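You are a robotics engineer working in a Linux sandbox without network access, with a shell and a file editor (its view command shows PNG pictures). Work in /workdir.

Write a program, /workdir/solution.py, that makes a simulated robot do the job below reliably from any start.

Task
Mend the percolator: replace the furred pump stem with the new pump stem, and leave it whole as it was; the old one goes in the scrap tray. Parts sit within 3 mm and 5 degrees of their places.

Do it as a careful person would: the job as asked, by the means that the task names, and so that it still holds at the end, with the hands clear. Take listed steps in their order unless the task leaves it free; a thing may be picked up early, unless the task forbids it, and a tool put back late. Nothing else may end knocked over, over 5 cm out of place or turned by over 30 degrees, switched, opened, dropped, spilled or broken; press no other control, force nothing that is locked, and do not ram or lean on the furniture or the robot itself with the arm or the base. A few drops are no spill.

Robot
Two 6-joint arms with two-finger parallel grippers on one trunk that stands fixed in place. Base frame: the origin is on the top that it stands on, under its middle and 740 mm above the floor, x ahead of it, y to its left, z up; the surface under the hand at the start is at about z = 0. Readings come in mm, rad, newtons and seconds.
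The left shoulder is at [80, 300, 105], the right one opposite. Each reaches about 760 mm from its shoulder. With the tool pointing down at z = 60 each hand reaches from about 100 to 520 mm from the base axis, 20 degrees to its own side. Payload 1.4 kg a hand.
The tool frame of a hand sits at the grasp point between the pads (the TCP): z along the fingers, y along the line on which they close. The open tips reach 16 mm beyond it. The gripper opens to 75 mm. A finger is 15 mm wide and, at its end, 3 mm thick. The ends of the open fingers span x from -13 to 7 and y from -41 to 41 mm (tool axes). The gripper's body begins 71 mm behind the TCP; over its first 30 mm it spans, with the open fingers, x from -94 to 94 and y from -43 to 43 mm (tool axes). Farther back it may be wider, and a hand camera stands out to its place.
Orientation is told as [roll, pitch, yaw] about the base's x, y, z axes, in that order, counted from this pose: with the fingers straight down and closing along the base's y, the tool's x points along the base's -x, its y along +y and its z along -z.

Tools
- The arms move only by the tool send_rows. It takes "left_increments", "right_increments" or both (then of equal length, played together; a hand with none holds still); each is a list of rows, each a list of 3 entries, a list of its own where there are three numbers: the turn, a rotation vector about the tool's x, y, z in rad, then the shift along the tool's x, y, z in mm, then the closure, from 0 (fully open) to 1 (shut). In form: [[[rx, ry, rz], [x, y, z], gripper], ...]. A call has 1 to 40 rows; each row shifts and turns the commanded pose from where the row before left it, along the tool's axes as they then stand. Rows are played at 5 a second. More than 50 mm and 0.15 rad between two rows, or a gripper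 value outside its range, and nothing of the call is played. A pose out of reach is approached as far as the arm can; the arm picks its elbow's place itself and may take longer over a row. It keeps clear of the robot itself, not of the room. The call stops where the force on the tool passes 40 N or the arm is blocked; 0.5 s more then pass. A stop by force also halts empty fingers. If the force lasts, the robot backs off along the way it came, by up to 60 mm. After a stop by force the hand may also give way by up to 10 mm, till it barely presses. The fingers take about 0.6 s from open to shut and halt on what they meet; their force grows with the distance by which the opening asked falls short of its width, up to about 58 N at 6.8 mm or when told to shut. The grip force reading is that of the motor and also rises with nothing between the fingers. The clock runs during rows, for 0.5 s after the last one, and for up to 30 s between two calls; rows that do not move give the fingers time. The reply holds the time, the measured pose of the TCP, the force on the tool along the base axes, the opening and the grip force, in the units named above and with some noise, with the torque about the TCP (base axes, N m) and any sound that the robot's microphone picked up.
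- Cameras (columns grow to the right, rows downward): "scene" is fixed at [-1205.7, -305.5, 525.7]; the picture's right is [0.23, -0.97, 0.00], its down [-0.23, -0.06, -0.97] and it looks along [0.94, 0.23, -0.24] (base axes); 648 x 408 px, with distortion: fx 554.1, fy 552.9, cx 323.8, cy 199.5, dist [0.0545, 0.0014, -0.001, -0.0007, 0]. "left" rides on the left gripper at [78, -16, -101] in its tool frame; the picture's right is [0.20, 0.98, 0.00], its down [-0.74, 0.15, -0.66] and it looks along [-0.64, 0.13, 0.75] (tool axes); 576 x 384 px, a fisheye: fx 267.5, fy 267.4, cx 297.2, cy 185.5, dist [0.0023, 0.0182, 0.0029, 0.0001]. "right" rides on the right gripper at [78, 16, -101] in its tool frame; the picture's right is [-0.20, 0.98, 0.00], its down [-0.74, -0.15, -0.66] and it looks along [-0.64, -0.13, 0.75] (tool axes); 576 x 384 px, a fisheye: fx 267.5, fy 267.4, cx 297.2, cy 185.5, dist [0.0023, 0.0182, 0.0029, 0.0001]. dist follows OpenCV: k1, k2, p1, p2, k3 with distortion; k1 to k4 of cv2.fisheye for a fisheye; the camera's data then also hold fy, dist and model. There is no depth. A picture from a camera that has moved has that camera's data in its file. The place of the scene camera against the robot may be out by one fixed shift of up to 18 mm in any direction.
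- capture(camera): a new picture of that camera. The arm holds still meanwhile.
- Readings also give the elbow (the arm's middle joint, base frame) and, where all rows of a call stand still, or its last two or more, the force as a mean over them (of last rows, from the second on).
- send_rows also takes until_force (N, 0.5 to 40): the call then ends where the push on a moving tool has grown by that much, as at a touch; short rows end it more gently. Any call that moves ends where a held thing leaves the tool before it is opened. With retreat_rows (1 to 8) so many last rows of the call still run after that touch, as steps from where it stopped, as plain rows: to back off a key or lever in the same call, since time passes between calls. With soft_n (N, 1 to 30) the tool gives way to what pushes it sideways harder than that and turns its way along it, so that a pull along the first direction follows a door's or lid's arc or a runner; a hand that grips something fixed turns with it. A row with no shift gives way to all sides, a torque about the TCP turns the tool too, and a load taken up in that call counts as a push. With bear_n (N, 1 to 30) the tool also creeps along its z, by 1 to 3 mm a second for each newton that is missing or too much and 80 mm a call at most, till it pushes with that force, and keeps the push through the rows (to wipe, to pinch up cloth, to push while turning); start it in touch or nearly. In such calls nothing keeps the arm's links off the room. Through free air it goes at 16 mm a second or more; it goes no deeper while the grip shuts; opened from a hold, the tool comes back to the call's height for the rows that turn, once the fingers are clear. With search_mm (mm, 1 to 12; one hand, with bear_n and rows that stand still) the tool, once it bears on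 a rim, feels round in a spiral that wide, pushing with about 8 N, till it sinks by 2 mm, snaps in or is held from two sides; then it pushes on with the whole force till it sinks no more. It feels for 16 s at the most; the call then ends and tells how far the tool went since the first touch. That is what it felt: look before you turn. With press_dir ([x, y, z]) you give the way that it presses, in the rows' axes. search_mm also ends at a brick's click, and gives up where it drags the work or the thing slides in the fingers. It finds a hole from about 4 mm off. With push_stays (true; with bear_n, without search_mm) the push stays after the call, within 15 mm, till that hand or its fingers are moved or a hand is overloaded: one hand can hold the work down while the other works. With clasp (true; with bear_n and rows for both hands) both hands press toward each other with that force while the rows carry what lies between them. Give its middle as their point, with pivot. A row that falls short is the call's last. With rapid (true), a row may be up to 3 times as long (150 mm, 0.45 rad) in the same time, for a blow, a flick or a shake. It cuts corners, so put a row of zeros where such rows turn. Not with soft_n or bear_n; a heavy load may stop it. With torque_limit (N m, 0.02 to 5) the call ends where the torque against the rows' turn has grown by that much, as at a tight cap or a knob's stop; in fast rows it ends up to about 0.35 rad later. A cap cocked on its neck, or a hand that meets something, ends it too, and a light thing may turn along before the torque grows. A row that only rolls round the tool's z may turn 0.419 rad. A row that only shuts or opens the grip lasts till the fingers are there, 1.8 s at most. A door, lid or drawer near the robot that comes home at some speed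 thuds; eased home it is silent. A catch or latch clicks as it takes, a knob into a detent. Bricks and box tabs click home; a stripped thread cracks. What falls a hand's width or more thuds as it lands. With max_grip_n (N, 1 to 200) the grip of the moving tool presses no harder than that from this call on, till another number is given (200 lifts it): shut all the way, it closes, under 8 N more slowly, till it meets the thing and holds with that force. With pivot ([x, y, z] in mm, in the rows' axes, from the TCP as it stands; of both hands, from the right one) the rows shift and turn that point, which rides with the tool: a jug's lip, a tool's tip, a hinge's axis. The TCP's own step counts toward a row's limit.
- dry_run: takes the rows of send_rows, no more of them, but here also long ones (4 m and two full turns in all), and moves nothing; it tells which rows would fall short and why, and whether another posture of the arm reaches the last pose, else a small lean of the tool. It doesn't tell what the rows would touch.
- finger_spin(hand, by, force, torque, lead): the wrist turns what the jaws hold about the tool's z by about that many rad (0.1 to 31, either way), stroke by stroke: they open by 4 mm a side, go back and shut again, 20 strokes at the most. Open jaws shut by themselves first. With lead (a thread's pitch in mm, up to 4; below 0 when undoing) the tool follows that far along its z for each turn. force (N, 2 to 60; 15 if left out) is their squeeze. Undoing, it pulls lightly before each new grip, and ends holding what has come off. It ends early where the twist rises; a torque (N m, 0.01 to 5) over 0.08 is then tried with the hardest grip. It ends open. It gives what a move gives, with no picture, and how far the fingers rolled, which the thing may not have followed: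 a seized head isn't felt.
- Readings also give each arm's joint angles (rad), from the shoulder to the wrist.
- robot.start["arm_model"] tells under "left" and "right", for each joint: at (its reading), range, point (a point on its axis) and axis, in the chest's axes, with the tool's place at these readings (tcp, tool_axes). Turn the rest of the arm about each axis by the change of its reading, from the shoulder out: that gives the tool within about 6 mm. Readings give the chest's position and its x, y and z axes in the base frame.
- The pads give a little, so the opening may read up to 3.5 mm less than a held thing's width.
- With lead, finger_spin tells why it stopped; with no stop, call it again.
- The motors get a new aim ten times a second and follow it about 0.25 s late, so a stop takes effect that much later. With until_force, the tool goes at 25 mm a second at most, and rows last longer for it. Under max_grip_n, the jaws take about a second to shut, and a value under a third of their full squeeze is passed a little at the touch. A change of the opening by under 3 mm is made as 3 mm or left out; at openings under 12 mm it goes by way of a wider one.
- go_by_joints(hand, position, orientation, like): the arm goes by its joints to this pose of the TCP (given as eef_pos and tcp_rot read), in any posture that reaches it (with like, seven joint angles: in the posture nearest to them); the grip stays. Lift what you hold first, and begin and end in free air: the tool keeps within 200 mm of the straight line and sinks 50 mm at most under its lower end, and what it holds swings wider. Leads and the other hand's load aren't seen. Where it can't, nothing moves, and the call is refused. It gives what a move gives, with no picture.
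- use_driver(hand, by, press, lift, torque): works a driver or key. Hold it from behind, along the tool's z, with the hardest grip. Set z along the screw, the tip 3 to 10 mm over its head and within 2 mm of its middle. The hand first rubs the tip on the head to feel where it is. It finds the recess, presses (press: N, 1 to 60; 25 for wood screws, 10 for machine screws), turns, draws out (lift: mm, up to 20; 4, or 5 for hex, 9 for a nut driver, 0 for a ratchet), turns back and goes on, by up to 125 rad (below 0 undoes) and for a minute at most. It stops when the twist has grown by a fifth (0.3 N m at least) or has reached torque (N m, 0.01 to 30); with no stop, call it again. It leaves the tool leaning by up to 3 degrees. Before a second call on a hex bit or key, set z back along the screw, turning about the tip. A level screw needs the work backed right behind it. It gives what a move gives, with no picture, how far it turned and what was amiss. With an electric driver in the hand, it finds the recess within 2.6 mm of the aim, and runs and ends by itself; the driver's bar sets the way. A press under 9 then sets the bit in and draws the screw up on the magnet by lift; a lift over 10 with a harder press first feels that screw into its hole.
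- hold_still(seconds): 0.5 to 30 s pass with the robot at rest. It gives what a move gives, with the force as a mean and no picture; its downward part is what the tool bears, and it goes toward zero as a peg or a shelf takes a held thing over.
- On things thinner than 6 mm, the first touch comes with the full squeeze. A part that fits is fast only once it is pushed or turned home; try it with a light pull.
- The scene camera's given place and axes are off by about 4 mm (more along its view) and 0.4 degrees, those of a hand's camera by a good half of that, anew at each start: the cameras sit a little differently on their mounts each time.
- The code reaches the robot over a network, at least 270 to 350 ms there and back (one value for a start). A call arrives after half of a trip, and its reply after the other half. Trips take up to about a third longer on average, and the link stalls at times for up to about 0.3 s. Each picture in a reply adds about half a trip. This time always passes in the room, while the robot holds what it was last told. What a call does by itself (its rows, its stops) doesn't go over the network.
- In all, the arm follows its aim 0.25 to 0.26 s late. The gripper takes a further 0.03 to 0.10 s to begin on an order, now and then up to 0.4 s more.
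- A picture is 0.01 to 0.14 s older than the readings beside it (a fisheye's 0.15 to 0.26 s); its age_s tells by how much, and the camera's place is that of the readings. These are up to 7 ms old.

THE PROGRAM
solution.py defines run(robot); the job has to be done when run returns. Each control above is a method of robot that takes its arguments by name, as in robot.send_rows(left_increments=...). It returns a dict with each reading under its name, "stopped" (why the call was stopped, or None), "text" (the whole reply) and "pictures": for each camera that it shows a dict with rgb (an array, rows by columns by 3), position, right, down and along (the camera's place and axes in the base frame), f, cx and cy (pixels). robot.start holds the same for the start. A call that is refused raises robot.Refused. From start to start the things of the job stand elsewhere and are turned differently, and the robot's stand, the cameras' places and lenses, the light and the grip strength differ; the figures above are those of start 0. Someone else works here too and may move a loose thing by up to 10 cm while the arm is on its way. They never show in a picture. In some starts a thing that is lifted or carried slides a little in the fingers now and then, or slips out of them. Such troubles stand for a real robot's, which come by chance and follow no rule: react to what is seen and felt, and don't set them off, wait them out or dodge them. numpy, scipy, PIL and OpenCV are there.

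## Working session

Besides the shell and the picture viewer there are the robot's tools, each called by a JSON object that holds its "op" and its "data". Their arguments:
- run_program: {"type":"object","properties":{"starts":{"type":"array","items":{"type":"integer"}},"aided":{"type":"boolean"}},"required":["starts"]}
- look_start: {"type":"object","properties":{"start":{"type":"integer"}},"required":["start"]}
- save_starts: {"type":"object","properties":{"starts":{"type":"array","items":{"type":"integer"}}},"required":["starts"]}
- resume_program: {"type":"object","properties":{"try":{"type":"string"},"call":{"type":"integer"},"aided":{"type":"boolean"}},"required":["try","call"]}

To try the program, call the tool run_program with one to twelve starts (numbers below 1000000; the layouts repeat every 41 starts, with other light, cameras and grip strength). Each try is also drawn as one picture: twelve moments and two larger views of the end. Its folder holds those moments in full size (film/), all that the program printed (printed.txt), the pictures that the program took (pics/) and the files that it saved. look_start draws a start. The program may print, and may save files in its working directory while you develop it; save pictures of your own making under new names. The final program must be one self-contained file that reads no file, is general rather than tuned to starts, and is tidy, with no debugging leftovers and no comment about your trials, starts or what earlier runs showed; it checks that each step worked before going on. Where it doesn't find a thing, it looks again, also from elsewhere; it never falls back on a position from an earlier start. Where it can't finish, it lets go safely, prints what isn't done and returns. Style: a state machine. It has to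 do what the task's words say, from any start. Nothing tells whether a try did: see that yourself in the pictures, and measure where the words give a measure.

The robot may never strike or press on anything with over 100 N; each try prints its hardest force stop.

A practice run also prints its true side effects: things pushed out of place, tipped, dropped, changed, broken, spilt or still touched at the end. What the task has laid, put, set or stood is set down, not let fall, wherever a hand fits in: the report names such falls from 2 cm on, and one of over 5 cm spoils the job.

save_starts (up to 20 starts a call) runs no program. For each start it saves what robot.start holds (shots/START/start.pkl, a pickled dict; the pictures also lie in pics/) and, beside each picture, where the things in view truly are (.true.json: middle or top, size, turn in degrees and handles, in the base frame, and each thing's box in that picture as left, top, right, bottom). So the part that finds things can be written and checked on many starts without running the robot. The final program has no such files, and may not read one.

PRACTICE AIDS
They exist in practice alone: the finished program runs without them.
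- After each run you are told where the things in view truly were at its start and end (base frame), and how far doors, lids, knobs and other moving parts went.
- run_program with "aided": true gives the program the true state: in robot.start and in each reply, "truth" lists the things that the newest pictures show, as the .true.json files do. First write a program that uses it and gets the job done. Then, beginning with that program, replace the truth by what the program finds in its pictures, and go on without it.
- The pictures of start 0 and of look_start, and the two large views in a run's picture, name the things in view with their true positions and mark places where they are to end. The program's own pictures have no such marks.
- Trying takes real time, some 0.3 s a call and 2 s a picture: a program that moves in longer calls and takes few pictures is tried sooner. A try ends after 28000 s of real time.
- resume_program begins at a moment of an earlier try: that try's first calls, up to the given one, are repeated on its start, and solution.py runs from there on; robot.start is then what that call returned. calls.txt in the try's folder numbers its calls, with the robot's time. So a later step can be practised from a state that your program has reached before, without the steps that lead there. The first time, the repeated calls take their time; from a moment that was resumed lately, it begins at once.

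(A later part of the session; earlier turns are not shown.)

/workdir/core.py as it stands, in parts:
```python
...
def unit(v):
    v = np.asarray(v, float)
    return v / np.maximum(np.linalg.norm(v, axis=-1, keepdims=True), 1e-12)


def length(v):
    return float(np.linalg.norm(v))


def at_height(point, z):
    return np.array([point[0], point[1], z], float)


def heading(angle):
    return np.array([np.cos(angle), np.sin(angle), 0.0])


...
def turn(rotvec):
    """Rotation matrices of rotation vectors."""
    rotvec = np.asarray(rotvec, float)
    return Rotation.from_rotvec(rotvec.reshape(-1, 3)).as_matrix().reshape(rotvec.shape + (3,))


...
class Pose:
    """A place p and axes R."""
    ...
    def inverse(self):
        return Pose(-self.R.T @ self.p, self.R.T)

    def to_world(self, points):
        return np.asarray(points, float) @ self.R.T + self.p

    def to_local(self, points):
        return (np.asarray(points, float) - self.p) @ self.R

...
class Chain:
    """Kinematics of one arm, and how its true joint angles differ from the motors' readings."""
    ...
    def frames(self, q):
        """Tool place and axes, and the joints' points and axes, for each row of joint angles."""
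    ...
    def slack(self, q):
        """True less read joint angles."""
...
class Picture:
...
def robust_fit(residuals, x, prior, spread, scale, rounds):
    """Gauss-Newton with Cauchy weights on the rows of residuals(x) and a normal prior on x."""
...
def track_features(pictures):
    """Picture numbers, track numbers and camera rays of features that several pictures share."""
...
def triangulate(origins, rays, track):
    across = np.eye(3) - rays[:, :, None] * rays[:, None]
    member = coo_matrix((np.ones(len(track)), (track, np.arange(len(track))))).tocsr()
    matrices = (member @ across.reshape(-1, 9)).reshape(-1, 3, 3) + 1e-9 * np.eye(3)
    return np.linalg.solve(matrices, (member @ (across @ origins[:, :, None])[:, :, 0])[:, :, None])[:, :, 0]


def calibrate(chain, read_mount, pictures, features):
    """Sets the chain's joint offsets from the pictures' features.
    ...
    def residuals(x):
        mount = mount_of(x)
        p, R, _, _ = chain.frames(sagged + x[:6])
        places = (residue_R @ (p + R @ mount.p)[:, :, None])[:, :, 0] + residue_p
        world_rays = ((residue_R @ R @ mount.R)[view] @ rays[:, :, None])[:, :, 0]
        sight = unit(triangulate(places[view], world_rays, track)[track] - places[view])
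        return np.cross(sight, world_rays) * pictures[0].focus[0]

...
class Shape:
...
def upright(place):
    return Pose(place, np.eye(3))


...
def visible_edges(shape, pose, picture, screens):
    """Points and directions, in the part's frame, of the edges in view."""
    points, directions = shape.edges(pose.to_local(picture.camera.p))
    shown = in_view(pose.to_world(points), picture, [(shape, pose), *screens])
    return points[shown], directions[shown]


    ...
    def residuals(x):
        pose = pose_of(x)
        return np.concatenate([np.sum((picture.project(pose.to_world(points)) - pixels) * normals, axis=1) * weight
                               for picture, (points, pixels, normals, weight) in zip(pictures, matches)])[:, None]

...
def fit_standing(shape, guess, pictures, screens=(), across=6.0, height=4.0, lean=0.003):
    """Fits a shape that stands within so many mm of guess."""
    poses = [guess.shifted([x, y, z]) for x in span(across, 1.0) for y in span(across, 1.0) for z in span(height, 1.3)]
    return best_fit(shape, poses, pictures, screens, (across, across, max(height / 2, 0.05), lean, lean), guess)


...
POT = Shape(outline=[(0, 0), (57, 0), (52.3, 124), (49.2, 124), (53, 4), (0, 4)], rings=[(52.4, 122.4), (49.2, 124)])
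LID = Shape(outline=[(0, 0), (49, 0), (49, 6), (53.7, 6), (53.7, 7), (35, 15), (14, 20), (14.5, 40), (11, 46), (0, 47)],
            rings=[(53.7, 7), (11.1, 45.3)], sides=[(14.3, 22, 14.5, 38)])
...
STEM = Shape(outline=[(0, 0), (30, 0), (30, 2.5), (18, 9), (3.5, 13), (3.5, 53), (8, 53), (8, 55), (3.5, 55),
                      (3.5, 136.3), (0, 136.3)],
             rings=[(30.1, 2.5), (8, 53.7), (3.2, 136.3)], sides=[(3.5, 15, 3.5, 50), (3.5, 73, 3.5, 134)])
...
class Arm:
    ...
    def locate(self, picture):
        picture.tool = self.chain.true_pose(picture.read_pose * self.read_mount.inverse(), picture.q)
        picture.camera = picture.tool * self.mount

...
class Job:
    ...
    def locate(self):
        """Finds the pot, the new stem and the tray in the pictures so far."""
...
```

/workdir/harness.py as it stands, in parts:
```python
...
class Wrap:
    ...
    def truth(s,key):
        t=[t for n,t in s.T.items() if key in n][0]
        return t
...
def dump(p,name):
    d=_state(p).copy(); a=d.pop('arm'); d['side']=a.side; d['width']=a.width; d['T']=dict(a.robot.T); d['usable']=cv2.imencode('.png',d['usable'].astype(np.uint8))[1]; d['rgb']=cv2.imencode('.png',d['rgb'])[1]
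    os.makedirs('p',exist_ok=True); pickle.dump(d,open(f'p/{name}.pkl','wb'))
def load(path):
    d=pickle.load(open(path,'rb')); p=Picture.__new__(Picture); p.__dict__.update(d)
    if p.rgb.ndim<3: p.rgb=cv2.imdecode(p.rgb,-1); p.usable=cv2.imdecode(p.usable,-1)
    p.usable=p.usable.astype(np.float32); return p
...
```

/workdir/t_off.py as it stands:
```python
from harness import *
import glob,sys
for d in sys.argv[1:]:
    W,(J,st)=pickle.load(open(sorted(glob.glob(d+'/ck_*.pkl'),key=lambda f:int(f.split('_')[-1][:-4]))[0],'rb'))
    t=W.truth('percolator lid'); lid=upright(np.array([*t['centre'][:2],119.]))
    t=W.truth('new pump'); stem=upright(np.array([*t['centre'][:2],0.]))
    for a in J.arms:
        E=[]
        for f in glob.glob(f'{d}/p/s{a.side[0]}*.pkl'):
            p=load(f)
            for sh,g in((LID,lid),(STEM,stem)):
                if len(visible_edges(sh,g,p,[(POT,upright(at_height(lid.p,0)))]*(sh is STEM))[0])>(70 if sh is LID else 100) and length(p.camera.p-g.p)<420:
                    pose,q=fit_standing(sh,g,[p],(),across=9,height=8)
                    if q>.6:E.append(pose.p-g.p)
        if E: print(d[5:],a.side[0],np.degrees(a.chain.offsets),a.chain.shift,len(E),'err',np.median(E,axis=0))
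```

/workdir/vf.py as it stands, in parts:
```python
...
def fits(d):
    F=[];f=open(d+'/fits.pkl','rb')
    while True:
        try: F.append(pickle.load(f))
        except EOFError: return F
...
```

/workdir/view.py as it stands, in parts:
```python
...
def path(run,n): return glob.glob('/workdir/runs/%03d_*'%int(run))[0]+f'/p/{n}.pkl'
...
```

{"op": "run_program", "data": {"starts": [15,18,19,20,21,23], "aided": true}}

```text
start 15: the program ran to its end; ended at 77 s after 44 calls; force stops 0; side effects: none; picture: runs/026_start15/film.png
truly, at the start (base frame, mm): percolator pot middle [292.0, 134.0, 63.0], turned -146.0 degrees; new pump stem middle [208.0, -148.0, 69.0], turned -79.0 degrees; percolator lid middle [297.0, 137.0, 143.0], turned -146.0 degrees; perc scrap top [350.0, -150.0, 4.0], turned -90.0 degrees; scrap tray middle [350.0, -150.0, 14.0], turned -90.0 degrees; coffee can middle [670.0, -350.0, 70.0], turned -100.0 degrees; percolator leaflet middle [610.0, 104.0, 133.0], turned -82.0 degrees
truly, at the end (base frame, mm): percolator pot middle [292.0, 134.0, 63.0], turned -146.0 degrees; new pump stem middle [208.0, -148.0, 69.0], turned -79.0 degrees; spreader plate middle [297.0, 137.0, 122.0], turned -146.0 degrees; percolator lid middle [297.0, 137.0, 143.0], turned -146.0 degrees; furred pump stem middle [297.0, 137.0, 73.0], turned -146.0 degrees; perc scrap top [350.0, -150.0, 4.0], turned -90.0 degrees; scrap tray middle [350.0, -150.0, 14.0], turned -90.0 degrees
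Not done: the spring isn't seated on the new stem; the new stem isn't seated on the pot; the basket isn't seated on the new stem; the spreader plate isn't seated on the new stem; the furred stem isn't in the scrap tray

start 18: the program ran to its end; ended at 74 s after 44 calls; force stops 0; side effects: none; picture: runs/026_start18/film.png
truly, at the start (base frame, mm): percolator pot middle [312.0, 83.0, 63.0], turned -102.0 degrees; new pump stem middle [198.0, -86.0, 69.0], turned -137.0 degrees; percolator lid middle [314.0, 89.0, 143.0], turned -102.0 degrees; perc scrap top [400.0, -300.0, 4.0], turned -90.0 degrees; scrap tray middle [400.0, -300.0, 14.0], turned -90.0 degrees; percolator leaflet middle [579.0, 174.0, 133.0], turned -86.0 degrees; coffee can middle [720.0, -500.0, 70.0], turned -100.0 degrees
truly, at the end (base frame, mm): percolator pot middle [312.0, 83.0, 63.0], turned -102.0 degrees; new pump stem middle [198.0, -86.0, 69.0], turned -137.0 degrees; spreader plate middle [314.0, 89.0, 122.0], turned -102.0 degrees; percolator lid middle [314.0, 89.0, 143.0], turned -102.0 degrees; furred pump stem middle [314.0, 89.0, 73.0], turned -102.0 degrees; perc scrap top [400.0, -300.0, 4.0], turned -90.0 degrees; scrap tray middle [400.0, -300.0, 14.0], turned -90.0 degrees
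Not done: the spring isn't seated on the new stem; the new stem isn't seated on the pot; the basket isn't seated on the new stem; the spreader plate isn't seated on the new stem; the furred stem isn't in the scrap tray

start 19: the program ran to its end; ended at 77 s after 44 calls; force stops 0; side effects: none; picture: runs/026_start19/film.png
truly, at the start (base frame, mm): percolator pot middle [354.0, 175.0, 63.0], turned -76.0 degrees; spreader plate middle [352.0, 181.0, 122.0], turned -76.0 degrees; percolator lid middle [352.0, 181.0, 143.0], turned -76.0 degrees; furred pump stem middle [352.0, 181.0, 73.0], turned -76.0 degrees; perc scrap top [350.0, -150.0, 4.0], turned -90.0 degrees; scrap tray middle [350.0, -150.0, 14.0], turned -90.0 degrees; percolator leaflet middle [607.0, 135.0, 133.0], turned -100.0 degrees; coffee can middle [670.0, -350.0, 70.0], turned -100.0 degrees
truly, at the end (base frame, mm): percolator pot middle [354.0, 175.0, 63.0], turned -76.0 degrees; spreader plate middle [352.0, 181.0, 122.0], turned -76.0 degrees; percolator lid middle [352.0, 181.0, 143.0], turned -76.0 degrees; furred pump stem middle [352.0, 181.0, 73.0], turned -76.0 degrees; perc scrap top [350.0, -150.0, 4.0], turned -90.0 degrees; scrap tray middle [350.0, -150.0, 14.0], turned -90.0 degrees
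Not done: the spring isn't seated on the new stem; the new stem isn't seated on the pot; the basket isn't seated on the new stem; the spreader plate isn't seated on the new stem; the furred stem isn't in the scrap tray

start 20: the program ran to its end; ended at 75 s after 44 calls; force stops 0; side effects: none; picture: runs/026_start20/film.png
truly, at the start (base frame, mm): percolator pot middle [338.0, 160.0, 63.0], turned -113.0 degrees; new pump stem middle [154.0, 42.0, 69.0], turned -32.0 degrees; spreader plate middle [340.0, 165.0, 122.0], turned -113.0 degrees; percolator lid middle [340.0, 165.0, 143.0], turned -113.0 degrees; furred pump stem middle [340.0, 165.0, 73.0], turned -113.0 degrees; perc scrap top [350.0, -150.0, 4.0], turned -90.0 degrees; scrap tray middle [350.0, -150.0, 14.0], turned -90.0 degrees; percolator leaflet middle [605.0, 202.0, 133.0], turned -77.0 degrees; coffee can middle [670.0, -350.0, 70.0], turned -100.0 degrees
truly, at the end (base frame, mm): percolator pot middle [338.0, 160.0, 63.0], turned -113.0 degrees; new pump stem middle [154.0, 42.0, 69.0], turned -32.0 degrees; spreader plate middle [340.0, 165.0, 122.0], turned -113.0 degrees; percolator lid middle [340.0, 165.0, 143.0], turned -113.0 degrees; furred pump stem middle [340.0, 165.0, 73.0], turned -113.0 degrees; perc scrap top [350.0, -150.0, 4.0], turned -90.0 degrees; scrap tray middle [350.0, -150.0, 14.0], turned -90.0 degrees
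Not done: the spring isn't seated on the new stem; the new stem isn't seated on the pot; the basket isn't seated on the new stem; the spreader plate isn't seated on the new stem; the furred stem isn't in the scrap tray

start 21: the program ran to its end; ended at 111 s after 64 calls; force stops 0; side effects: none; picture: runs/026_start21/film.png
truly, at the start (base frame, mm): percolator pot middle [201.0, -2.0, 63.0], turned -102.0 degrees; new pump stem middle [197.0, -179.0, 69.0], turned -125.0 degrees; percolator lid middle [202.0, 4.0, 143.0], turned -102.0 degrees; perc scrap top [400.0, -300.0, 4.0], turned -90.0 degrees; scrap tray middle [400.0, -300.0, 14.0], turned -90.0 degrees; percolator leaflet middle [524.0, 64.0, 133.0], turned -105.0 degrees; coffee can middle [720.0, -500.0, 70.0], turned -100.0 degrees
truly, at the end (base frame, mm): percolator pot middle [201.0, -2.0, 63.0], turned -102.0 degrees; new pump stem middle [197.0, -179.0, 69.0], turned -125.0 degrees; spreader plate middle [202.0, 4.0, 122.0], turned -102.0 degrees; percolator lid middle [202.0, 4.0, 143.0], turned -102.0 degrees; furred pump stem middle [202.0, 4.0, 73.0], turned -102.0 degrees; perc scrap top [400.0, -300.0, 4.0], turned -90.0 degrees; scrap tray middle [400.0, -300.0, 14.0], turned -90.0 degrees
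Not done: the spring isn't seated on the new stem; the new stem isn't seated on the pot; the basket isn't seated on the new stem; the spreader plate isn't seated on the new stem; the furred stem isn't in the scrap tray

start 23: the program ran to its end; ended at 75 s after 44 calls; force stops 0; side effects: none; picture: runs/026_start23/film.png
truly, at the start (base frame, mm): percolator pot middle [317.0, 107.0, 63.0], turned -66.0 degrees; new pump stem middle [139.0, 50.0, 69.0], turned 85.0 degrees; percolator lid middle [315.0, 112.0, 143.0], turned -66.0 degrees; perc scrap top [297.0, -110.0, 4.0], turned 175.0 degrees; percolator leaflet middle [584.0, 216.0, 133.0], turned -75.0 degrees; scrap tray middle [297.0, -110.0, 14.0], turned 175.0 degrees; coffee can middle [670.0, -350.0, 70.0], turned -100.0 degrees
truly, at the end (base frame, mm): percolator pot middle [317.0, 107.0, 63.0], turned -66.0 degrees; new pump stem middle [139.0, 50.0, 69.0], turned 85.0 degrees; spreader plate middle [315.0, 112.0, 122.0], turned -66.0 degrees; percolator lid middle [315.0, 112.0, 143.0], turned -66.0 degrees; furred pump stem middle [315.0, 112.0, 73.0], turned -66.0 degrees; perc scrap top [297.0, -110.0, 4.0], turned 175.0 degrees
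Not done: the spring isn't seated on the new stem; the new stem isn't seated on the pot; the basket isn't seated on the new stem; the spreader plate isn't seated on the new stem; the furred stem isn't in the scrap tray
```

```bash
cd /workdir; grep "   cal" runs/026_*/log.txt; python t_off.py runs/026_*
```

```text
runs/026_start15/log.txt:   cal 873 0.70 [-0.  -0.8 -0.4  0.3  2.3  3.6] [ 0.1 -3.8 -5.7]
runs/026_start15/log.txt:   cal 1482 0.28 [-0.  -0.1  0.2 -2.   0.4 -1.6] [-7.4  2.4  1.5]
runs/026_start18/log.txt:   cal 936 0.35 [ 0.  -0.1  0.4  1.9 -1.6 -1.9] [ 9.6  3.1 -0.4]
runs/026_start18/log.txt:   cal 762 0.31 [ 0.  -0.2  0.2 -0.4 -2.   2.1] [-0.8 -7.5 -0.4]
runs/026_start19/log.txt:   cal 1014 0.48 [ 0.  -0.4  0.2 -2.8 -0.4 -0.9] [-10.6   0.6   0.5]
runs/026_start19/log.txt:   cal 1421 0.29 [ 0.   0.3  0.2 -1.7 -1.   0. ] [-6.3 -2.9  3.7]
runs/026_start20/log.txt:   cal 1229 0.53 [ 0.   0.4 -0.7  2.   0.   1.1] [ 5.7  0.8 -1.8]
runs/026_start20/log.txt:   cal 1256 0.34 [-0.   0.2  0.3  0.6  0.5 -1.8] [3.5 2.8 1.6]
runs/026_start21/log.txt:   cal 1186 0.34 [ 0.  -0.3 -0.2  1.7 -0.3 -1.2] [ 6.6  0.1 -3.5]
runs/026_start21/log.txt:   cal 728 2.97 [-0.  -2.6 -1.   3.8  0.  -0.3] [ 14.1   0.4 -20.6]
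runs/026_start21/log.txt:   cal 2730 0.54 [ 0.  -0.3 -0.6  5.3  2.7  3. ] [19.8  5.7 -8.4]
runs/026_start23/log.txt:   cal 1001 0.34 [ 0.   0.8  0.2 -0.1 -0.9  3.8] [0.1 5.5 5.3]
runs/026_start23/log.txt:   cal 1137 0.31 [-0.   0.4 -0.2  1.1 -1.4  0.1] [ 3.5 -4.1  0.2]
026_start15 l [-0.  -0.8 -0.4  0.3  2.3  3.6] [ 0.1 -3.8 -5.7] 6 err [  9.6   4.2 -11.8]
026_start15 r [-0.  -0.1  0.2 -2.   0.4 -1.6] [-7.4  2.4  1.5] 6 err [ 0.1 -1.  -2. ]
026_start18 l [ 0.  -0.1  0.4  1.9 -1.6 -1.9] [ 9.6  3.1 -0.4] 7 err [-1.3  0.9 -0.3]
026_start18 r [ 0.  -0.2  0.2 -0.4 -2.   2.1] [-0.8 -7.5 -0.4] 5 err [-2.  -1.6 -3.8]
026_start19 l [ 0.  -0.4  0.2 -2.8 -0.4 -0.9] [-10.6   0.6   0.5] 6 err [-0.3 -0.5 -3. ]
026_start19 r [ 0.   0.3  0.2 -1.7 -1.   0. ] [-6.3 -2.9  3.7] 1 err [-3.7  2.5  0.6]
026_start20 l [ 0.   0.4 -0.7  2.   0.   1.1] [ 5.7  0.8 -1.8] 11 err [ 0.5 -0.3 -6. ]
026_start20 r [-0.   0.2  0.3  0.6  0.5 -1.8] [3.5 2.8 1.6] 4 err [-0.9  5.8 -2.5]
026_start21 l [ 0.  -0.3 -0.2  1.7 -0.3 -1.2] [ 6.6  0.1 -3.5] 4 err [-0.2  0.5 -2.5]
026_start21 r [ 0.  -0.3 -0.6  5.3  2.7  3. ] [19.8  5.7 -8.4] 8 err [ 5.8  0.9 -6.7]
026_start23 l [ 0.   0.8  0.2 -0.1 -0.9  3.8] [0.1 5.5 5.3] 9 err [-4.7  0.7  1.9]
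026_start23 r [-0.   0.4 -0.2  1.1 -1.4  0.1] [ 3.5 -4.1  0.2] 5 err [-3.4  0.6 -2.5]
```

```bash
cd /workdir && cat > t_cal3.py <<'E'
from harness import *
import glob,sys,copy
def get(d,side):
    W,(J,st)=pickle.load(open(sorted(glob.glob(d+'/ck_*.pkl'),key=lambda f:int(f.split('_')[-1][:-4]))[0],'rb'))
    a=J.arms[side=='r']; P=[load(f'{d}/p/s{side}{i}.pkl') for i in range(10)]
    return W,a,P
def reset(a,P):
    a.chain.offsets=np.zeros(6); a.chain.shift=np.zeros(3); a.mount=a.read_mount
    for p in P: a.locate(p)
def resid(P,F):
    view,track,rays=F
    o=np.array([p.camera.p for p in P])[view]; r=(np.array([p.camera.R for p in P])[view]@rays[:,:,None])[:,:,0]
    X=triangulate(o,r,track)
    return np.linalg.norm(np.cross(unit(X[track]-o),r),axis=1)*267,X
if __name__=='__main__':
  for d,side in(('runs/026_start15','l'),('runs/026_start21','r'),('runs/026_start20','l'),('runs/026_start18','l')):
    W,a,P=get(d,side); reset(a,P); F=track_features(P)
    a.mount,e=calibrate(a.chain,a.read_mount,P,F)
    for p in P: a.locate(p)
    r,X=resid(P,F)
    print(d,side,len(r),'%.2f'%e,np.degrees(a.chain.offsets),'share<1: %.2f <3: %.2f'%((r<1).mean(),(r<3).mean()))
    print('  ',' '.join('%d:%.1f'%((F[0]==i).sum(),np.median(r[F[0]==i])) for i in range(10) if (F[0]==i).any()))
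    print('   dist',np.percentile(np.linalg.norm(X-a.base,axis=1),[10,30,50,70,90]))
E
python t_cal3.py
```

```text
runs/026_start15 l 873 0.70 [-0.  -0.8 -0.4  0.3  2.3  3.6] share<1: 0.64 <3: 0.90
   109:0.5 39:0.7 30:1.2 112:0.7 81:0.7 90:1.2 124:0.6 67:1.0 80:0.3 141:0.8
   dist [ 391.   492.2  557.5  634.3 1154.7]
runs/026_start21 r 728 2.97 [-0.  -2.6 -1.   3.8  0.  -0.3] share<1: 0.18 <3: 0.51
   92:2.6 13:3.5 81:1.0 77:2.8 81:2.1 57:5.4 78:2.4 85:4.4 68:6.4 96:2.9
   dist [305.3 421.7 521.2 610.9 874.7]
runs/026_start20 l 1229 0.53 [ 0.   0.4 -0.7  2.   0.   1.1] share<1: 0.77 <3: 0.96
   129:0.4 121:0.3 83:0.6 197:0.5 118:1.0 78:0.8 159:0.4 90:0.4 58:0.5 196:1.0
   dist [418.9 479.1 523.1 583.9 853.3]
runs/026_start18 l 936 0.35 [ 0.  -0.1  0.4  1.9 -1.6 -1.9] share<1: 0.90 <3: 0.95
   103:0.3 63:0.3 57:0.6 149:0.3 96:0.4 77:0.4 113:0.2 74:0.7 52:0.3 152:0.3
   dist [373.8 457.3 491.9 560.7 669.5]
```

```bash
cd /workdir && cat > t_cal4.py <<'E'
from t_cal3 import *
import re,inspect
src=inspect.getsource(core.calibrate)
def variant(stages):
    s=re.sub(r"    spread = np.radians.*?\n    x = np.r_", "    for scale,sp,n in STAGES:\n        offsets = robust_fit(lambda o: residuals(np.r_[o, mount_error]), offsets, 0, np.radians(sp)*np.sqrt(200/len(view)), scale, n)\n    x = np.r_",src,flags=re.S)
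    g=dict(vars(core)); g['STAGES']=stages; exec(s,g); return g['calibrate']
def true_err(W,P):
    t=W.truth('percolator lid'); lid=upright(np.array([*t['centre'][:2],119.]))
    try: t=W.truth('new pump'); stem=upright(np.array([*t['centre'][:2],0.]))
    except IndexError: stem=upright(np.array([0,0,-900.]))
    E=[]
    for p in P:
        for sh,g in((LID,lid),(STEM,stem)):
            if length(p.camera.p-g.p)<420 and len(visible_edges(sh,g,p,[(POT,upright(at_height(lid.p,0)))]*(sh is STEM))[0])>(70 if sh is LID else 100):
                pose,q=fit_standing(sh,g,[p],(),across=9,height=8)
                if q>.6:E.append(pose.p-g.p)
    return np.median(E,axis=0) if E else np.full(3,np.nan)
A=[.3,.5,.5,3,3,3];B=[.01,.01,.01,3,3,3];C=[.1,.15,.15,3,3,3]
if __name__=='__main__':
  V={'old':[(6,A,5),(2,A,5),(.8,A,5)],'long':[(20,A,8),(6,A,8),(2,A,8),(.8,A,12)],'wrist':[(20,[.01,.01,.01,30,30,30],5),(6,B,6),(2,B,6),(.8,B,8)],'tight':[(20,[.01,.01,.01,30,30,30],5),(6,B,6),(2,C,6),(.8,C,8)]}
  for d,side in(('runs/026_start15','l'),('runs/026_start21','r'),('runs/026_start20','l'),('runs/023_start8','l')):
    W,a,P=get(d,side); reset(a,P); F=track_features(P)
    for k,v in V.items():
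        reset(a,P); a.mount,e=variant(v)(a.chain,a.read_mount,P,F)
        for p in P: a.locate(p)
        print(d[5:],side,k,'%.2f'%e,np.degrees(a.chain.offsets),true_err(W,P))
E
python t_cal4.py
```

```text
026_start15 l old 0.70 [-0.  -0.8 -0.4  0.3  2.3  3.6] [  9.6   4.2 -11.8]
026_start15 l long 0.70 [-0.  -0.8 -0.4  0.3  2.3  3.6] [  9.6   4.2 -11.8]
026_start15 l wrist 0.75 [-0.  -0.  -0.  -0.4  2.3  3.7] [ 10.3   2.  -10. ]
026_start15 l tight 0.73 [-0.  -0.3 -0.1 -0.2  2.3  3.7] [ 10.    2.7 -10.5]
026_start21 r old 2.97 [-0.  -2.6 -1.   3.8  0.  -0.3] [-8.2  7.5  0.2]
026_start21 r long 1.70 [-0.  -3.3 -1.1  5.4  2.   2.2] [ 2.  -2.5 -3.1]
026_start21 r wrist 3.26 [-0.  -0.  -0.   1.1  1.2  2.1] [nan nan nan]
026_start21 r tight 3.10 [-0.  -0.4 -0.1  1.7  1.2  2.2] [  8.5  17.  -13.5]
026_start20 l old 0.53 [ 0.   0.4 -0.7  2.   0.   1.1] [ 0.5 -0.3 -6. ]
026_start20 l long 0.53 [ 0.   0.4 -0.7  2.   0.   1.1] [ 0.5 -0.3 -6.1]
026_start20 l wrist 0.58 [ 0.   0.  -0.   1.6 -0.   1. ] [ 0.9 -0.2 -6.7]
026_start20 l tight 0.57 [ 0.   0.1 -0.1  1.6 -0.   1. ] [ 0.8 -0.3 -6.6]
023_start8 l old 0.43 [ 0.  -0.1  0.2  0.8 -4.5  0.6] [-9.6  5.9 -1.3]
023_start8 l long 0.43 [ 0.  -0.1  0.2  0.8 -4.5  0.6] [-9.6  5.9 -1.3]
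023_start8 l wrist 0.41 [ 0.  -0.   0.   0.9 -4.5  0.6] [-9.7  5.6 -1.1]
023_start8 l tight 0.42 [ 0.  -0.   0.   0.9 -4.5  0.6] [-9.7  5.7 -1.1]
```

```bash
cd /workdir && cat > t_reg.py <<'E'
from harness import *
from vf import fits
import glob,sys
KEY={'POT':['percolator pot'],'LID':['percolator lid'],'SPREADER':['spreader plate'],'BASKET':['grounds basket'],'STEM':['new pump stem','furred pump stem']}
R=[]
for d in sorted(glob.glob('runs/02[45]_*')):
    if d.endswith('25_start15'): continue
    W,(J,st)=pickle.load(open(sorted(glob.glob(d+'/ck_*.pkl'),key=lambda f:int(f.split('_')[-1][:-4]))[0],'rb'))
    for c,name,sh,pose,q in fits(d):
        if q<.7 or sh not in KEY or c<46 or not os.path.exists(f'{d}/p/{c}.pkl'): continue
        P=pickle.load(open(f'{d}/p/{c}.pkl','rb')); a=J.arms[P['side']=='right']; ch=a.chain
        T=[P['T'][k] for k in KEY[sh] if k in P['T']]
        if not T: continue
        t=min(T,key=lambda t:length(np.array(t['centre'][:2])-pose.p[:2]))
        if t['tilt']>1: continue
        p=np.array([*t['centre'][:2],t['foot_top_z'][0]],float)
        if sh=='POT': p-=6*heading(np.radians(t['yaw']))
        e=pose.p-p
        if length(e)>20: continue
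        qq=P['q']; D=ch.pose(qq+ch.offsets).p-ch.pose(qq).p
        S=ch.pose(qq+ch.slack(qq)[0]).p-ch.pose(qq+ch.offsets).p
        R.append(dict(run=d[5:],side=P['side'],kind=name,sh=sh,e=e,D=D,shift=ch.shift,S=S,q=qq,off=ch.offsets,p=p,base=a.base,tool=P['tool'],cam=P['camera'],home=ch.zero,chain=ch))
pickle.dump(R,open('reg.pkl','wb')); print(len(R))
E
python t_reg.py; cat > t_reg2.py <<'E'
from harness import *
R=pickle.load(open('reg.pkl','rb'))
for kind in('fit_held','fit_standing','search_standing'):
    r=[x for x in R if x['kind']==kind]
    e=np.array([x['e'] for x in r]);D=np.array([x['D'] for x in r]);H=np.array([x['shift'] for x in r]);S=np.array([x['S'] for x in r])
    print(kind,len(r),'mean',e.mean(0),'sd',e.std(0))
    for ax,name in((slice(0,2),'xy'),(slice(2,3),'z')):
        A=np.stack([D[:,ax].ravel(),H[:,ax].ravel(),S[:,ax].ravel(),np.ones(D[:,ax].size)],1);y=e[:,ax].ravel()
        c=np.linalg.lstsq(A,y,rcond=None)[0]; print('  ',name,'D %.2f shift %.2f sag %.2f const %.2f'%tuple(c),'sd %.2f -> %.2f'%(y.std(),(y-A@c).std()))
print({(x['run'],x['side'][0]):np.round(x['chain'].tool.p) for x in R[::90]})
E
python t_reg2.py
```

```text
842
fit_held 274 mean [-1.  -0.  -1.3] sd [2.4 2.  2.6]
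   xy D 0.07 shift 0.12 sag 0.66 const -0.09 sd 2.28 -> 1.97
   z D -0.04 shift 0.27 sag 0.82 const 2.19 sd 2.55 -> 2.30
fit_standing 251 mean [-2.3  0.2 -1.5] sd [2.2 2.3 2.1]
   xy D 0.06 shift 0.10 sag 0.86 const -0.70 sd 2.57 -> 2.17
   z D -0.05 shift 0.17 sag 0.39 const 0.13 sd 2.10 -> 2.00
search_standing 317 mean [-1.9 -0.1 -1.6] sd [2.4 2.1 2. ]
   xy D 0.05 shift 0.10 sag 1.21 const -0.57 sd 2.42 -> 2.06
   z D 0.00 shift 0.19 sag 0.40 const -0.19 sd 1.96 -> 1.87
{('024_start13', 'r'): array([ 398., -298.,  131.]), ('024_start2', 'l'): array([399., 298., 122.]), ('024_start26', 'l'): array([400., 297., 115.]), ('024_start3', 'l'): array([398., 298., 131.]), ('025_start1', 'l'): array([398., 299., 119.]), ('025_start11', 'l'): array([399., 298., 116.]), ('025_start14', 'l'): array([398., 298., 136.]), ('025_start17', 'r'): array([ 398., -298.,  131.]), ('025_start5', 'l'): array([398., 298., 133.]), ('025_start9', 'l'): array([399., 298., 119.])}
```

```bash
cd /workdir && cat > t_cal5.py <<'E'
from t_cal4 import *
def bundle(a,P,F,spread,x0=None,stages=((20,6),(6,6),(2,6),(.8,8))):
    chain=a.chain; view,track,rays=F; rm=a.read_mount
    q=np.array([p.q for p in P]); chain.offsets=np.zeros(6); sag=chain.slack(q)
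    residue=[p.read_pose*rm.inverse()*chain.pose(p.q).inverse() for p in P]
    rp,rR=np.array([r.p for r in residue]),np.array([r.R for r in residue])
    def res(x):
        m=Pose(rm.p+x[9:12],turn(x[6:9])@rm.R)
        p,R,_,_=chain.frames(q+sag*(1+x[12:18])+x[:6]+x[18:24]*(q-q.mean(0))+x[24:].reshape(-1,6))
        pl=(rR@(p+R@m.p)[:,:,None])[:,:,0]+rp; w=((rR@R@m.R)[view]@rays[:,:,None])[:,:,0]
        return np.cross(unit(triangulate(pl[view],w,track)[track]-pl[view]),w)*267
    x=np.zeros(len(spread)) if x0 is None else x0.copy(); free=spread>0
    def f(y): z=x.copy(); z[free]=y; return res(z)
    for s,n in stages: x[free]=robust_fit(f,x[free],0,spread[free]*np.sqrt(200/len(view)),s,n)
    return x,np.median(np.linalg.norm(res(x),axis=1))
if __name__=='__main__':
  for d,side in(('runs/026_start15','l'),('runs/026_start21','r'),('runs/026_start20','l'),('runs/026_start18','l')):
    W,a,P=get(d,side); reset(a,P); F=track_features(P); print(d,side)
    base=np.zeros(84); base[:6]=np.radians(A)
    x0,e=bundle(a,P,F,base); print('  base %.2f'%e,np.degrees(x0[:6]))
    for name,sl,v in(('mount',slice(6,12),[.01]*3+[4]*3),('sag',slice(12,18),[3]*6),('gain',slice(18,24),[.03]*6),('each',slice(24,84),np.tile(np.radians([.05,.05,.05,.5,.5,.5]),10))):
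        sp=base.copy(); sp[sl]=v; x,e=bundle(a,P,F,sp,x0,((6,3),(2,4),(.8,4)))
        print('  ',name,'%.2f'%e,np.degrees(x[:6]),np.r_[np.degrees(x[6:9]),x[9:12]] if name=='mount' else x[sl] if name=='sag' else x[sl]*100 if name=='gain' else '\n'+str(np.degrees(x[sl]).reshape(10,6).T[3:]))
E
python t_cal5.py
```

```text
runs/026_start15 l
  base 0.79 [-0.  -0.9 -0.3  0.5  2.3  3.5]
   mount 0.38 [ 0.  -0.1 -0.2 -1.3  2.1  3. ] [ 0.1  0.1 -0.1  7.5 -1.6 -6.6]
   sag 0.62 [-0.  -1.8 -0.2 -0.1  2.2  3.6] [0.  2.5 2.  1.4 3.2 0. ]
   gain 0.44 [ 0.  -0.8  0.1 -0.6  2.2  3.5] [-1.2  0.  -1.5 -3.1 -2.8 -0.8]
   each 0.22 [-0.  -0.8 -0.3  0.3  2.1  3.3] 
[[ 0.2  0.  -0.2 -0.  -0.1  0.1 -0.  -0.3  0.   0.2]
 [-0.1 -0.1  0.2 -0.5  0.2  0.7  0.  -0.2 -0.1 -0. ]
 [-0.3 -0.1  0.1 -0.2  0.1  0.5  0.2 -0.2  0.2 -0. ]]
runs/026_start21 r
  base 2.24 [-0.  -2.8 -1.   4.9  1.3  1.9]
   mount 0.90 [-0.  -0.5 -0.1  4.1  3.4  2.9] [-1.3 -1.2  0.4  9.3 -5.6 -8.4]
   sag 2.42 [-0.  -1.7 -0.3  3.6  1.9  2.1] [ 0.  -2.  -1.6  3.   1.   0. ]
   gain 0.46 [-0.  -0.8 -0.1  5.3  2.7  3. ] [-0.4  0.6 -2.  -0.6 -0.9 -0.6]
   each 0.23 [-0.  -0.2  0.   5.   2.6  3. ] 
[[ 0.1 -0.1 -0.  -0.1 -0.   0.3  0.  -0.3  0.   0.2]
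 [ 0.  -0.1  0.1 -0.3 -0.   0.7  0.1 -0.2 -0.  -0.2]
 [-0.1 -0.1 -0.  -0.   0.1  0.2  0.2 -0.1  0.  -0.1]]
runs/026_start20 l
  base 0.60 [ 0.   0.1 -0.3  2.2 -0.   1. ]
   mount 0.47 [ 0.   0.5 -0.2  1.3  0.1  1.1] [-0.  -0.1 -0.1  3.7  0.7 -3.2]
   sag 0.51 [ 0.  -0.6 -0.1  1.5  0.   1.1] [0.  2.2 1.3 1.4 1.9 0. ]
   gain 0.44 [-0.   0.1 -0.1  1.7  0.   1. ] [-0.5 -0.3 -2.2 -0.  -1.2  0. ]
   each 0.18 [ 0.  -0.2 -0.1  1.9  0.   0.9] 
[[ 0.2 -0.  -0.1  0.1 -0.1 -0.   0.  -0.1 -0.   0.1]
 [-0.   0.   0.2 -0.5  0.2  0.4 -0.1  0.1  0.1 -0.4]
 [ 0.  -0.1 -0.  -0.1  0.2  0.1 -0.   0.1  0.1 -0.2]]
runs/026_start18 l
  base 0.45 [ 0.  -0.   0.2  2.  -1.7 -2.4]
   mount 0.29 [-0.   0.   0.2  1.9 -1.4 -1.9] [ 0.2  0.1 -0.1 -0.2  4.3  0.1]
   sag 0.42 [ 0.   0.1  0.1  1.7 -1.7 -2.3] [ 0.  -1.1  1.2  0.   1.1  0. ]
   gain 0.40 [ 0.  -0.2  0.   2.2 -1.6 -2.3] [ 0.5  0.1  0.8  0.1 -1.1  0.1]
   each 0.22 [ 0.   0.1  0.   2.2 -1.9 -2.5] 
[[ 0.1  0.2  0.   0.1 -0.  -0.1 -0.1  0.1 -0.2 -0. ]
 [-0.1  0.2  0.2 -0.1  0.1 -0.3 -0.1  0.  -0.   0. ]
 [-0.1  0.1  0.2  0.1  0.1 -0.2  0.1 -0.2 -0.  -0. ]]
```

```bash
cd /workdir && cat > t_prep.py <<'E'
from t_cal4 import *
R=pickle.load(open('reg.pkl','rb')); out=[]
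for d in sorted(glob.glob('runs/02[3456]_*')):
    if d.endswith('25_start15'): continue
    for side in 'lr':
        if d.endswith('26_start21') and side=='r': pass
        W,a,P=get(d,side)
        t=W.truth('percolator lid'); lid=upright(np.array([*t['centre'][:2],119.]))
        try: t=W.truth('new pump'); stem=upright(np.array([*t['centre'][:2],0.]))
        except IndexError: stem=upright(np.array([0,0,-900.]))
        V=[]
        for p in P:
            for sh,g in((LID,lid),(STEM,stem)):
                if length(p.camera.p-g.p)<380 and len(visible_edges(sh,g,p,[(POT,upright(at_height(lid.p,0)))]*(sh is STEM))[0])>(70 if sh is LID else 100):
                    pose,q=fit_standing(sh,g,[p],(),across=12,height=12)
                    if q>.65: V.append((p.q,p.camera.to_local(pose.p),g.p,0))
        for x in R:
            if x['run']==d[5:] and x['side'][0]==side: V.append((x['q'],x['cam'].to_local(x['p']+x['e']),x['p'],1))
        mount=a.mount; reset(a,P); F=track_features(P)
        for p in P: p.rgb=p.usable=None; [p.__dict__.pop(k,None) for k in('tones','slopes','hues')]
        a.robot=None
        out.append((d[5:],side,a,P,F,mount,V))
pickle.dump(out,open('calset.pkl','wb'))
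E
time python t_prep.py
cat > t_cal6.py <<'E'
from harness import *
import sys
S=pickle.load(open('calset.pkl','rb'))
def torque(ch,q):
    o=ch.offsets; ch.offsets=np.zeros(6); s=ch.SAG; ch.SAG=np.ones(6); t=ch.slack(q); ch.offsets=o; del ch.SAG; return t
def model(ch,x,q):
    t=torque(ch,q)
    return q+x[:6]+(Chain.SAG+x[6:12])*t+x[12:18]*(q-ch.zero)+x[18:24]*np.tanh(t/.05)
def fit(a,P,F,mount,spread,stages):
    ch=a.chain; view,track,rays=F; q=np.array([p.q for p in P]); t=torque(ch,q)
    res_=[p.read_pose*a.read_mount.inverse()*ch.pose(p.q).inverse() for p in P]
    rp,rR=np.array([r.p for r in res_]),np.array([r.R for r in res_]); free=spread>0
    def res(y):
        x=np.zeros(24); x[free]=y
        p,R,_,_=ch.frames(q+x[:6]+(Chain.SAG+x[6:12])*t+x[12:18]*(q-ch.zero)+x[18:24]*np.tanh(t/.05))
        pl=(rR@(p+R@mount.p)[:,:,None])[:,:,0]+rp; w=((rR@R@mount.R)[view]@rays[:,:,None])[:,:,0]
        return np.cross(unit(triangulate(pl[view],w,track)[track]-pl[view]),w)*267
    y=np.zeros(free.sum())
    for s,n in stages: y=robust_fit(res,y,0,spread[free]*np.sqrt(200/len(view)),s,n)
    x=np.zeros(24); x[free]=y
    return x,np.median(np.linalg.norm(res(y),axis=1)),res_[0]
def errs(a,x,mount,V,residue,full):
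    ch=a.chain; q=np.array([v[0] for v in V]); p,R,_,_=ch.frames(model(ch,x,q))
    shift=ch.tool.p-ch.pose(model(ch,x,ch.zero[None])[0] if full else ch.zero+x[:6]).p
    return np.array([residue.to_world((Pose(p[i],R[i])*mount).to_world(v[1]))+shift-v[2] for i,v in enumerate(V)])
r=np.radians; Z=np.zeros(6); A=r([.3,.5,.5,3,3,3])
M={'base':(A,Z,Z,Z),'sag':(A,r([0,.05,.1,.5,.8,0]),Z,Z),'gain':(A,Z,np.full(6,.01),Z),'gainw':(A,Z,[0,0,0,.02,.02,.02],Z),'back':(A,Z,Z,r([0,0,0,.3,.3,0])),'all':(A,r([0,.05,.1,.5,.8,0]),np.full(6,.01),r([0,0,0,.3,.3,0]))}
if __name__=='__main__':
  for k in sys.argv[1:]:
    E={0:[],1:[]};e=[];X=[]
    for run,side,a,P,F,mount,V in S:
        if not V: continue
        x,px,residue=fit(a,P,F,mount,np.concatenate(M[k]),((20,3),(6,3),(2,3),(.8,4))); e.append(px); X.append(x)
        for full in(0,1): E[full].append(errs(a,x,mount,V,residue,full))
    for full in(0,1):
        m=np.array([np.median(v,axis=0) for v in E[full]]); w=np.concatenate([v-np.median(v,axis=0) for v in E[full] if len(v)>12])
        print(k,full,'px',np.round(np.percentile(e,[50,90,100]),2).tolist(),'arm mean',m.mean(0),'sd',m.std(0),'worst',np.sort(np.linalg.norm(m-m.mean(0),axis=1))[-4:],'within',w.std(0).round(2).tolist())
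    print('    mean x',np.degrees(np.mean(X,0))[6:12].round(2).tolist(),(np.mean(X,0)[12:18]*100).round(2).tolist(),np.degrees(np.mean(X,0))[18:].round(2).tolist())
E
(python t_cal6.py base sag gain > /tmp/a.txt &  python t_cal6.py gainw back all > /tmp/b.txt; wait); cat /tmp/a.txt /tmp/b.txt
```

```text
base 0 px [0.35, 0.5, 2.41] arm mean [-0.8  0.5 -2.4] sd [2.9 2.2 2.5] worst [ 8.   9.2 10.  14.6] within [2.32, 2.21, 2.05]
base 1 px [0.35, 0.5, 2.41] arm mean [0.3 0.5 1.1] sd [2.8 2.2 2.5] worst [ 7.9  9.2 10.  14.4] within [2.32, 2.21, 2.05]
    mean x [0.0, 0.0, 0.0, 0.0, 0.0, 0.0] [0.0, 0.0, 0.0, 0.0, 0.0, 0.0] [0.0, 0.0, 0.0, 0.0, 0.0, 0.0]
sag 0 px [0.32, 0.45, 2.11] arm mean [-1.4  0.4 -3.5] sd [3.  2.4 3.3] worst [10.4 11.  12.  15.6] within [2.37, 2.19, 1.96]
sag 1 px [0.32, 0.45, 2.11] arm mean [0.  0.4 1.1] sd [2.7 2.3 2.4] worst [ 7.3  8.4 10.7 13. ] within [2.37, 2.19, 1.96]
    mean x [0.0, 0.02, 0.03, 0.12, 0.18, 0.0] [0.0, 0.0, 0.0, 0.0, 0.0, 0.0] [0.0, 0.0, 0.0, 0.0, 0.0, 0.0]
gain 0 px [0.3, 0.39, 1.88] arm mean [-1.   0.4 -2.3] sd [2.8 2.3 2.3] worst [ 7.8  8.2  9.  14.4] within [2.17, 1.78, 1.77]
gain 1 px [0.3, 0.39, 1.88] arm mean [0.1 0.4 1.2] sd [2.8 2.3 2.4] worst [ 7.8  8.2  9.1 14.3] within [2.17, 1.78, 1.77]
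    mean x [0.0, 0.0, 0.0, 0.0, 0.0, 0.0] [0.07, 0.19, -0.14, -0.17, -0.36, -0.37] [0.0, 0.0, 0.0, 0.0, 0.0, 0.0]
gainw 0 px [0.31, 0.43, 2.69] arm mean [-1.1  0.7 -2.3] sd [2.7 2.7 2.5] worst [ 7.7  9.3 12.7 15.4] within [2.45, 1.85, 1.89]
gainw 1 px [0.31, 0.43, 2.69] arm mean [-0.   0.7  1.1] sd [2.7 2.7 2.5] worst [ 7.7  9.3 12.8 15.2] within [2.45, 1.85, 1.89]
    mean x [0.0, 0.0, 0.0, 0.0, 0.0, 0.0] [0.0, 0.0, 0.0, -0.4, -0.59, -0.44] [0.0, 0.0, 0.0, 0.0, 0.0, 0.0]
back 0 px [0.35, 0.47, 1.63] arm mean [-0.9  0.4 -2.5] sd [2.7 2.1 2.5] worst [ 8.3  8.9  9.9 14.5] within [2.24, 1.72, 1.82]
back 1 px [0.35, 0.47, 1.63] arm mean [0.2 0.4 1. ] sd [2.7 2.1 2.6] worst [ 8.2  8.2  9.9 14.4] within [2.24, 1.72, 1.82]
    mean x [0.0, 0.0, 0.0, 0.0, 0.0, 0.0] [0.0, 0.0, 0.0, 0.0, 0.0, 0.0] [0.0, 0.0, 0.0, 0.01, 0.02, 0.0]
all 0 px [0.3, 0.39, 1.17] arm mean [-1.   0.3 -2.3] sd [2.9 2.1 2.3] worst [ 7.3  8.5  9.4 14. ] within [2.16, 1.74, 1.8]
all 1 px [0.3, 0.39, 1.17] arm mean [0.1 0.3 1.1] sd [2.9 2.1 2.3] worst [ 7.3  8.5  9.1 14.5] within [2.16, 1.74, 1.8]
    mean x [0.0, -0.0, 0.0, 0.02, -0.02, 0.0] [0.06, 0.2, -0.16, -0.16, -0.36, -0.35] [0.0, 0.0, 0.0, 0.02, -0.01, 0.0]
real	2m12.757s
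user	2m18.392s
sys	0m6.724s
```

```bash
cd /workdir && n=$(grep -n "no clear way" runs/025_start17/log.txt | head -1 | cut -d: -f1); sed -n "$((n-22)),$((n+14))p" runs/025_start17/log.txt | egrep -v "CHECKPOINT|capture|   T " | cut -c1-200; for r in runs/025_*; do echo $r $(grep -E "^== (approach|reach|seat)" $r/log.txt | awk '/approach|reach/{printf " %s%s:", substr($5,1,1), $6} /seat/{printf "s"}' | cut -c1-150); done; grep -h REL runs/025_*/log.txt | sort -k2,2 -s | awk '{a[$2]=a[$2] " (" $4 "," $6 (($10>0)?" n":"") ")"} END{for(k in a) print k, a[k]}'
```

```text
280 send l 5  t 585.2 [396.9, 276.9, 168.1] F [1.5, -0.8, 1.1] w 74.5 0.1
   ?? command off 1.9 deg, lag [ 1.6 -2.3  4.8]
   fit_stan STEM [403.3 276.   -2.5] lean [ 0.1 -0.1] q 0.78 err [-5.7 -1.  -2.5] tilt 0
282 send l 1  t 587.0 [400.8, 277.2, 167.0] F [-1.6, 0.2, -0.2] w 56.6 0.1
   ?? command off 2.1 deg, lag [ 2.9 -2.2  6.3]
283 send l 1  t 588.1 [402.0, 275.3, 170.5] F [0.3, 0.5, 0.1] w 32.8 0.0
   ?? command off 1.8 deg, lag [ 3.2 -3.3  8.9]
284 send l 8 {'until_force': 5} t 590.7 [400.3, 275.0, 127.7] F [1.2, 0.0, 0.3] w 29.6 0.0
   ?? command off 1.9 deg, lag [ 3.2 -3.3  8.9]
285 send l 1  t 591.7 [400.6, 276.1, 126.9] F [-0.8, -0.3, -0.9] w 29.6 0.1
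   ?? command off 2.0 deg, lag [ 4.6 -2.4  8.9]
286 send l 1  t 592.9 [401.7, 276.3, 127.6] F [-0.5, 0.0, 0.5] w 29.6 0.1
   ?? command off 2.0 deg, lag [ 5.5 -2.5  9.3]
287 send l 4 {'max_grip_n': 35} t 595.4 [402.7, 276.0, 128.6] F [-0.2, -0.1, -0.3] w 5.9 35.7
   ?? command off 1.9 deg, lag [ 5.5 -2.5  9.3]
== lift call 287
288 send l 6 {'until_force': 8} t 597.6 [403.2, 276.2, 162.8] F [-0.2, 0.6, -0.5] w 5.9 35.9
   ?? command off 1.9 deg, lag [ 5.5 -2.5  9.3]
   fit_held STEM [406.1 276.7  29.7] lean [ 0.3 -0.3] q 0.79 err [-1.9  0.7 -4.3] tilt 0
== set_down call 289
!!  set_down Trouble('the left arm has no clear way')
== recover call 289
== set_down call 289
290 send l 32  t 609.9 [241.7, -23.4, 182.3] F [1.3, -1.2, 0.7] w 5.9 34.9
   ?? command off 2.0 deg, lag [ 5.5 -2.5  9.3]
   fit_held STEM [251.2 -26.5  48.4] lean [ 1.7 -0.1] q 0.84 err [ 1.2 -2.5  0.4] tilt 2
292 send l 3  t 612.1 [239.4, -24.0, 149.5] F [0.0, -1.0, 1.1] w 5.9 35.5
   ?? command off 1.8 deg, lag [ 2.9 -2.5  7.4]
293 send l 10 {'until_force': 4} t 614.7 [238.2, -25.9, 133.8] F [-1.0, -0.7, 0.4] w 5.9 35.7 stopped in row 8 (left hand): TOUCH
   ?? command off 1.7 deg, lag [ 2.9 -2.5  7.4]
   feel short 14.7
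== release call 293
runs/025_start1 llid: lspreader: lbasket: lfurred: lspring:s lnew:s lbasket:ss lspreader:s llid:s rfurred:
runs/025_start10 llid: lspreader: lbasket: lfurred: lnew: lspring:s lnew:s lbasket:s lspreader:s llid:s rfurred:
runs/025_start11 llid: lspreader: lbasket:
runs/025_start12 llid: lspreader: lbasket: lfurred: lspring:s lnew:s lbasket:s lspreader:s llid:s lfurred:
runs/025_start14 llid: lspreader: lbasket: lfurred: lspring:s lnew:s lbasket:s lspreader:s llid:s lfurred:
runs/025_start15
runs/025_start16 llid: lspreader: lbasket: lfurred: rnew: rspring: rspring: rspring: rspring: rspring: rspring: rspring: rspring: rspring: rspring: rspring: rspring:
runs/025_start17 llid: lspreader: lbasket: lfurred: lspring:s lnew:ss lbasket:s lspreader:s llid:s lfurred: rfurred:
runs/025_start4 llid: lspreader: lbasket: lfurred: lspring:s lnew:s lbasket:s lspreader:s llid:s lfurred:
runs/025_start5 llid: lspreader: lbasket: lfurred: lspring:s lnew:s lbasket:s lspreader:s llid:s lfurred:
runs/025_start7 llid: lspreader: lbasket: lfurred: lspring:s lnew:s lbasket:s lspreader:s llid:s lfurred:
runs/025_start9 llid: lspreader: lbasket: lfurred: lspring:s lnew:s lbasket:s lspreader:s llid:s rfurred:
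basket  (5.2,0.7) (1.6,1.7 n) (3.2,1.6) (0.9,1.0) (-0.6,-0.7) (-0.1,-1.3) (2.3,2.1) (4.1,-0.8) (2.8,0.6) (3.4,-0.3)
new  (2.0,-2.2) (3.0,0.6) (2.2,1.6) (0.2,0.7) (-0.8,0.9) (-0.4,-0.2 n) (4.3,0.2) (2.7,-0.9) (0.1,-0.5) (1.4,0.8)
lid  (1.5,-0.2) (3.4,0.4) (3.0,2.2) (-1.2,-0.3) (2.1,-1.9) (3.0,2.5) (1.4,2.9) (1.1,0.7) (1.0,1.6)
spreader  (1.5,1.0) (1.3,-1.1) (4.9,2.7) (-0.0,0.6) (2.8,0.6) (0.5,2.4) (0.1,-0.1) (2.8,2.4) (-1.1,2.1)
spring  (4.0,1.5) (1.6,3.0) (1.7,1.7) (3.1,1.3) (1.6,-1.8) (0.1,1.7) (1.5,1.3) (3.3,2.3) (4.2,0.2)
```

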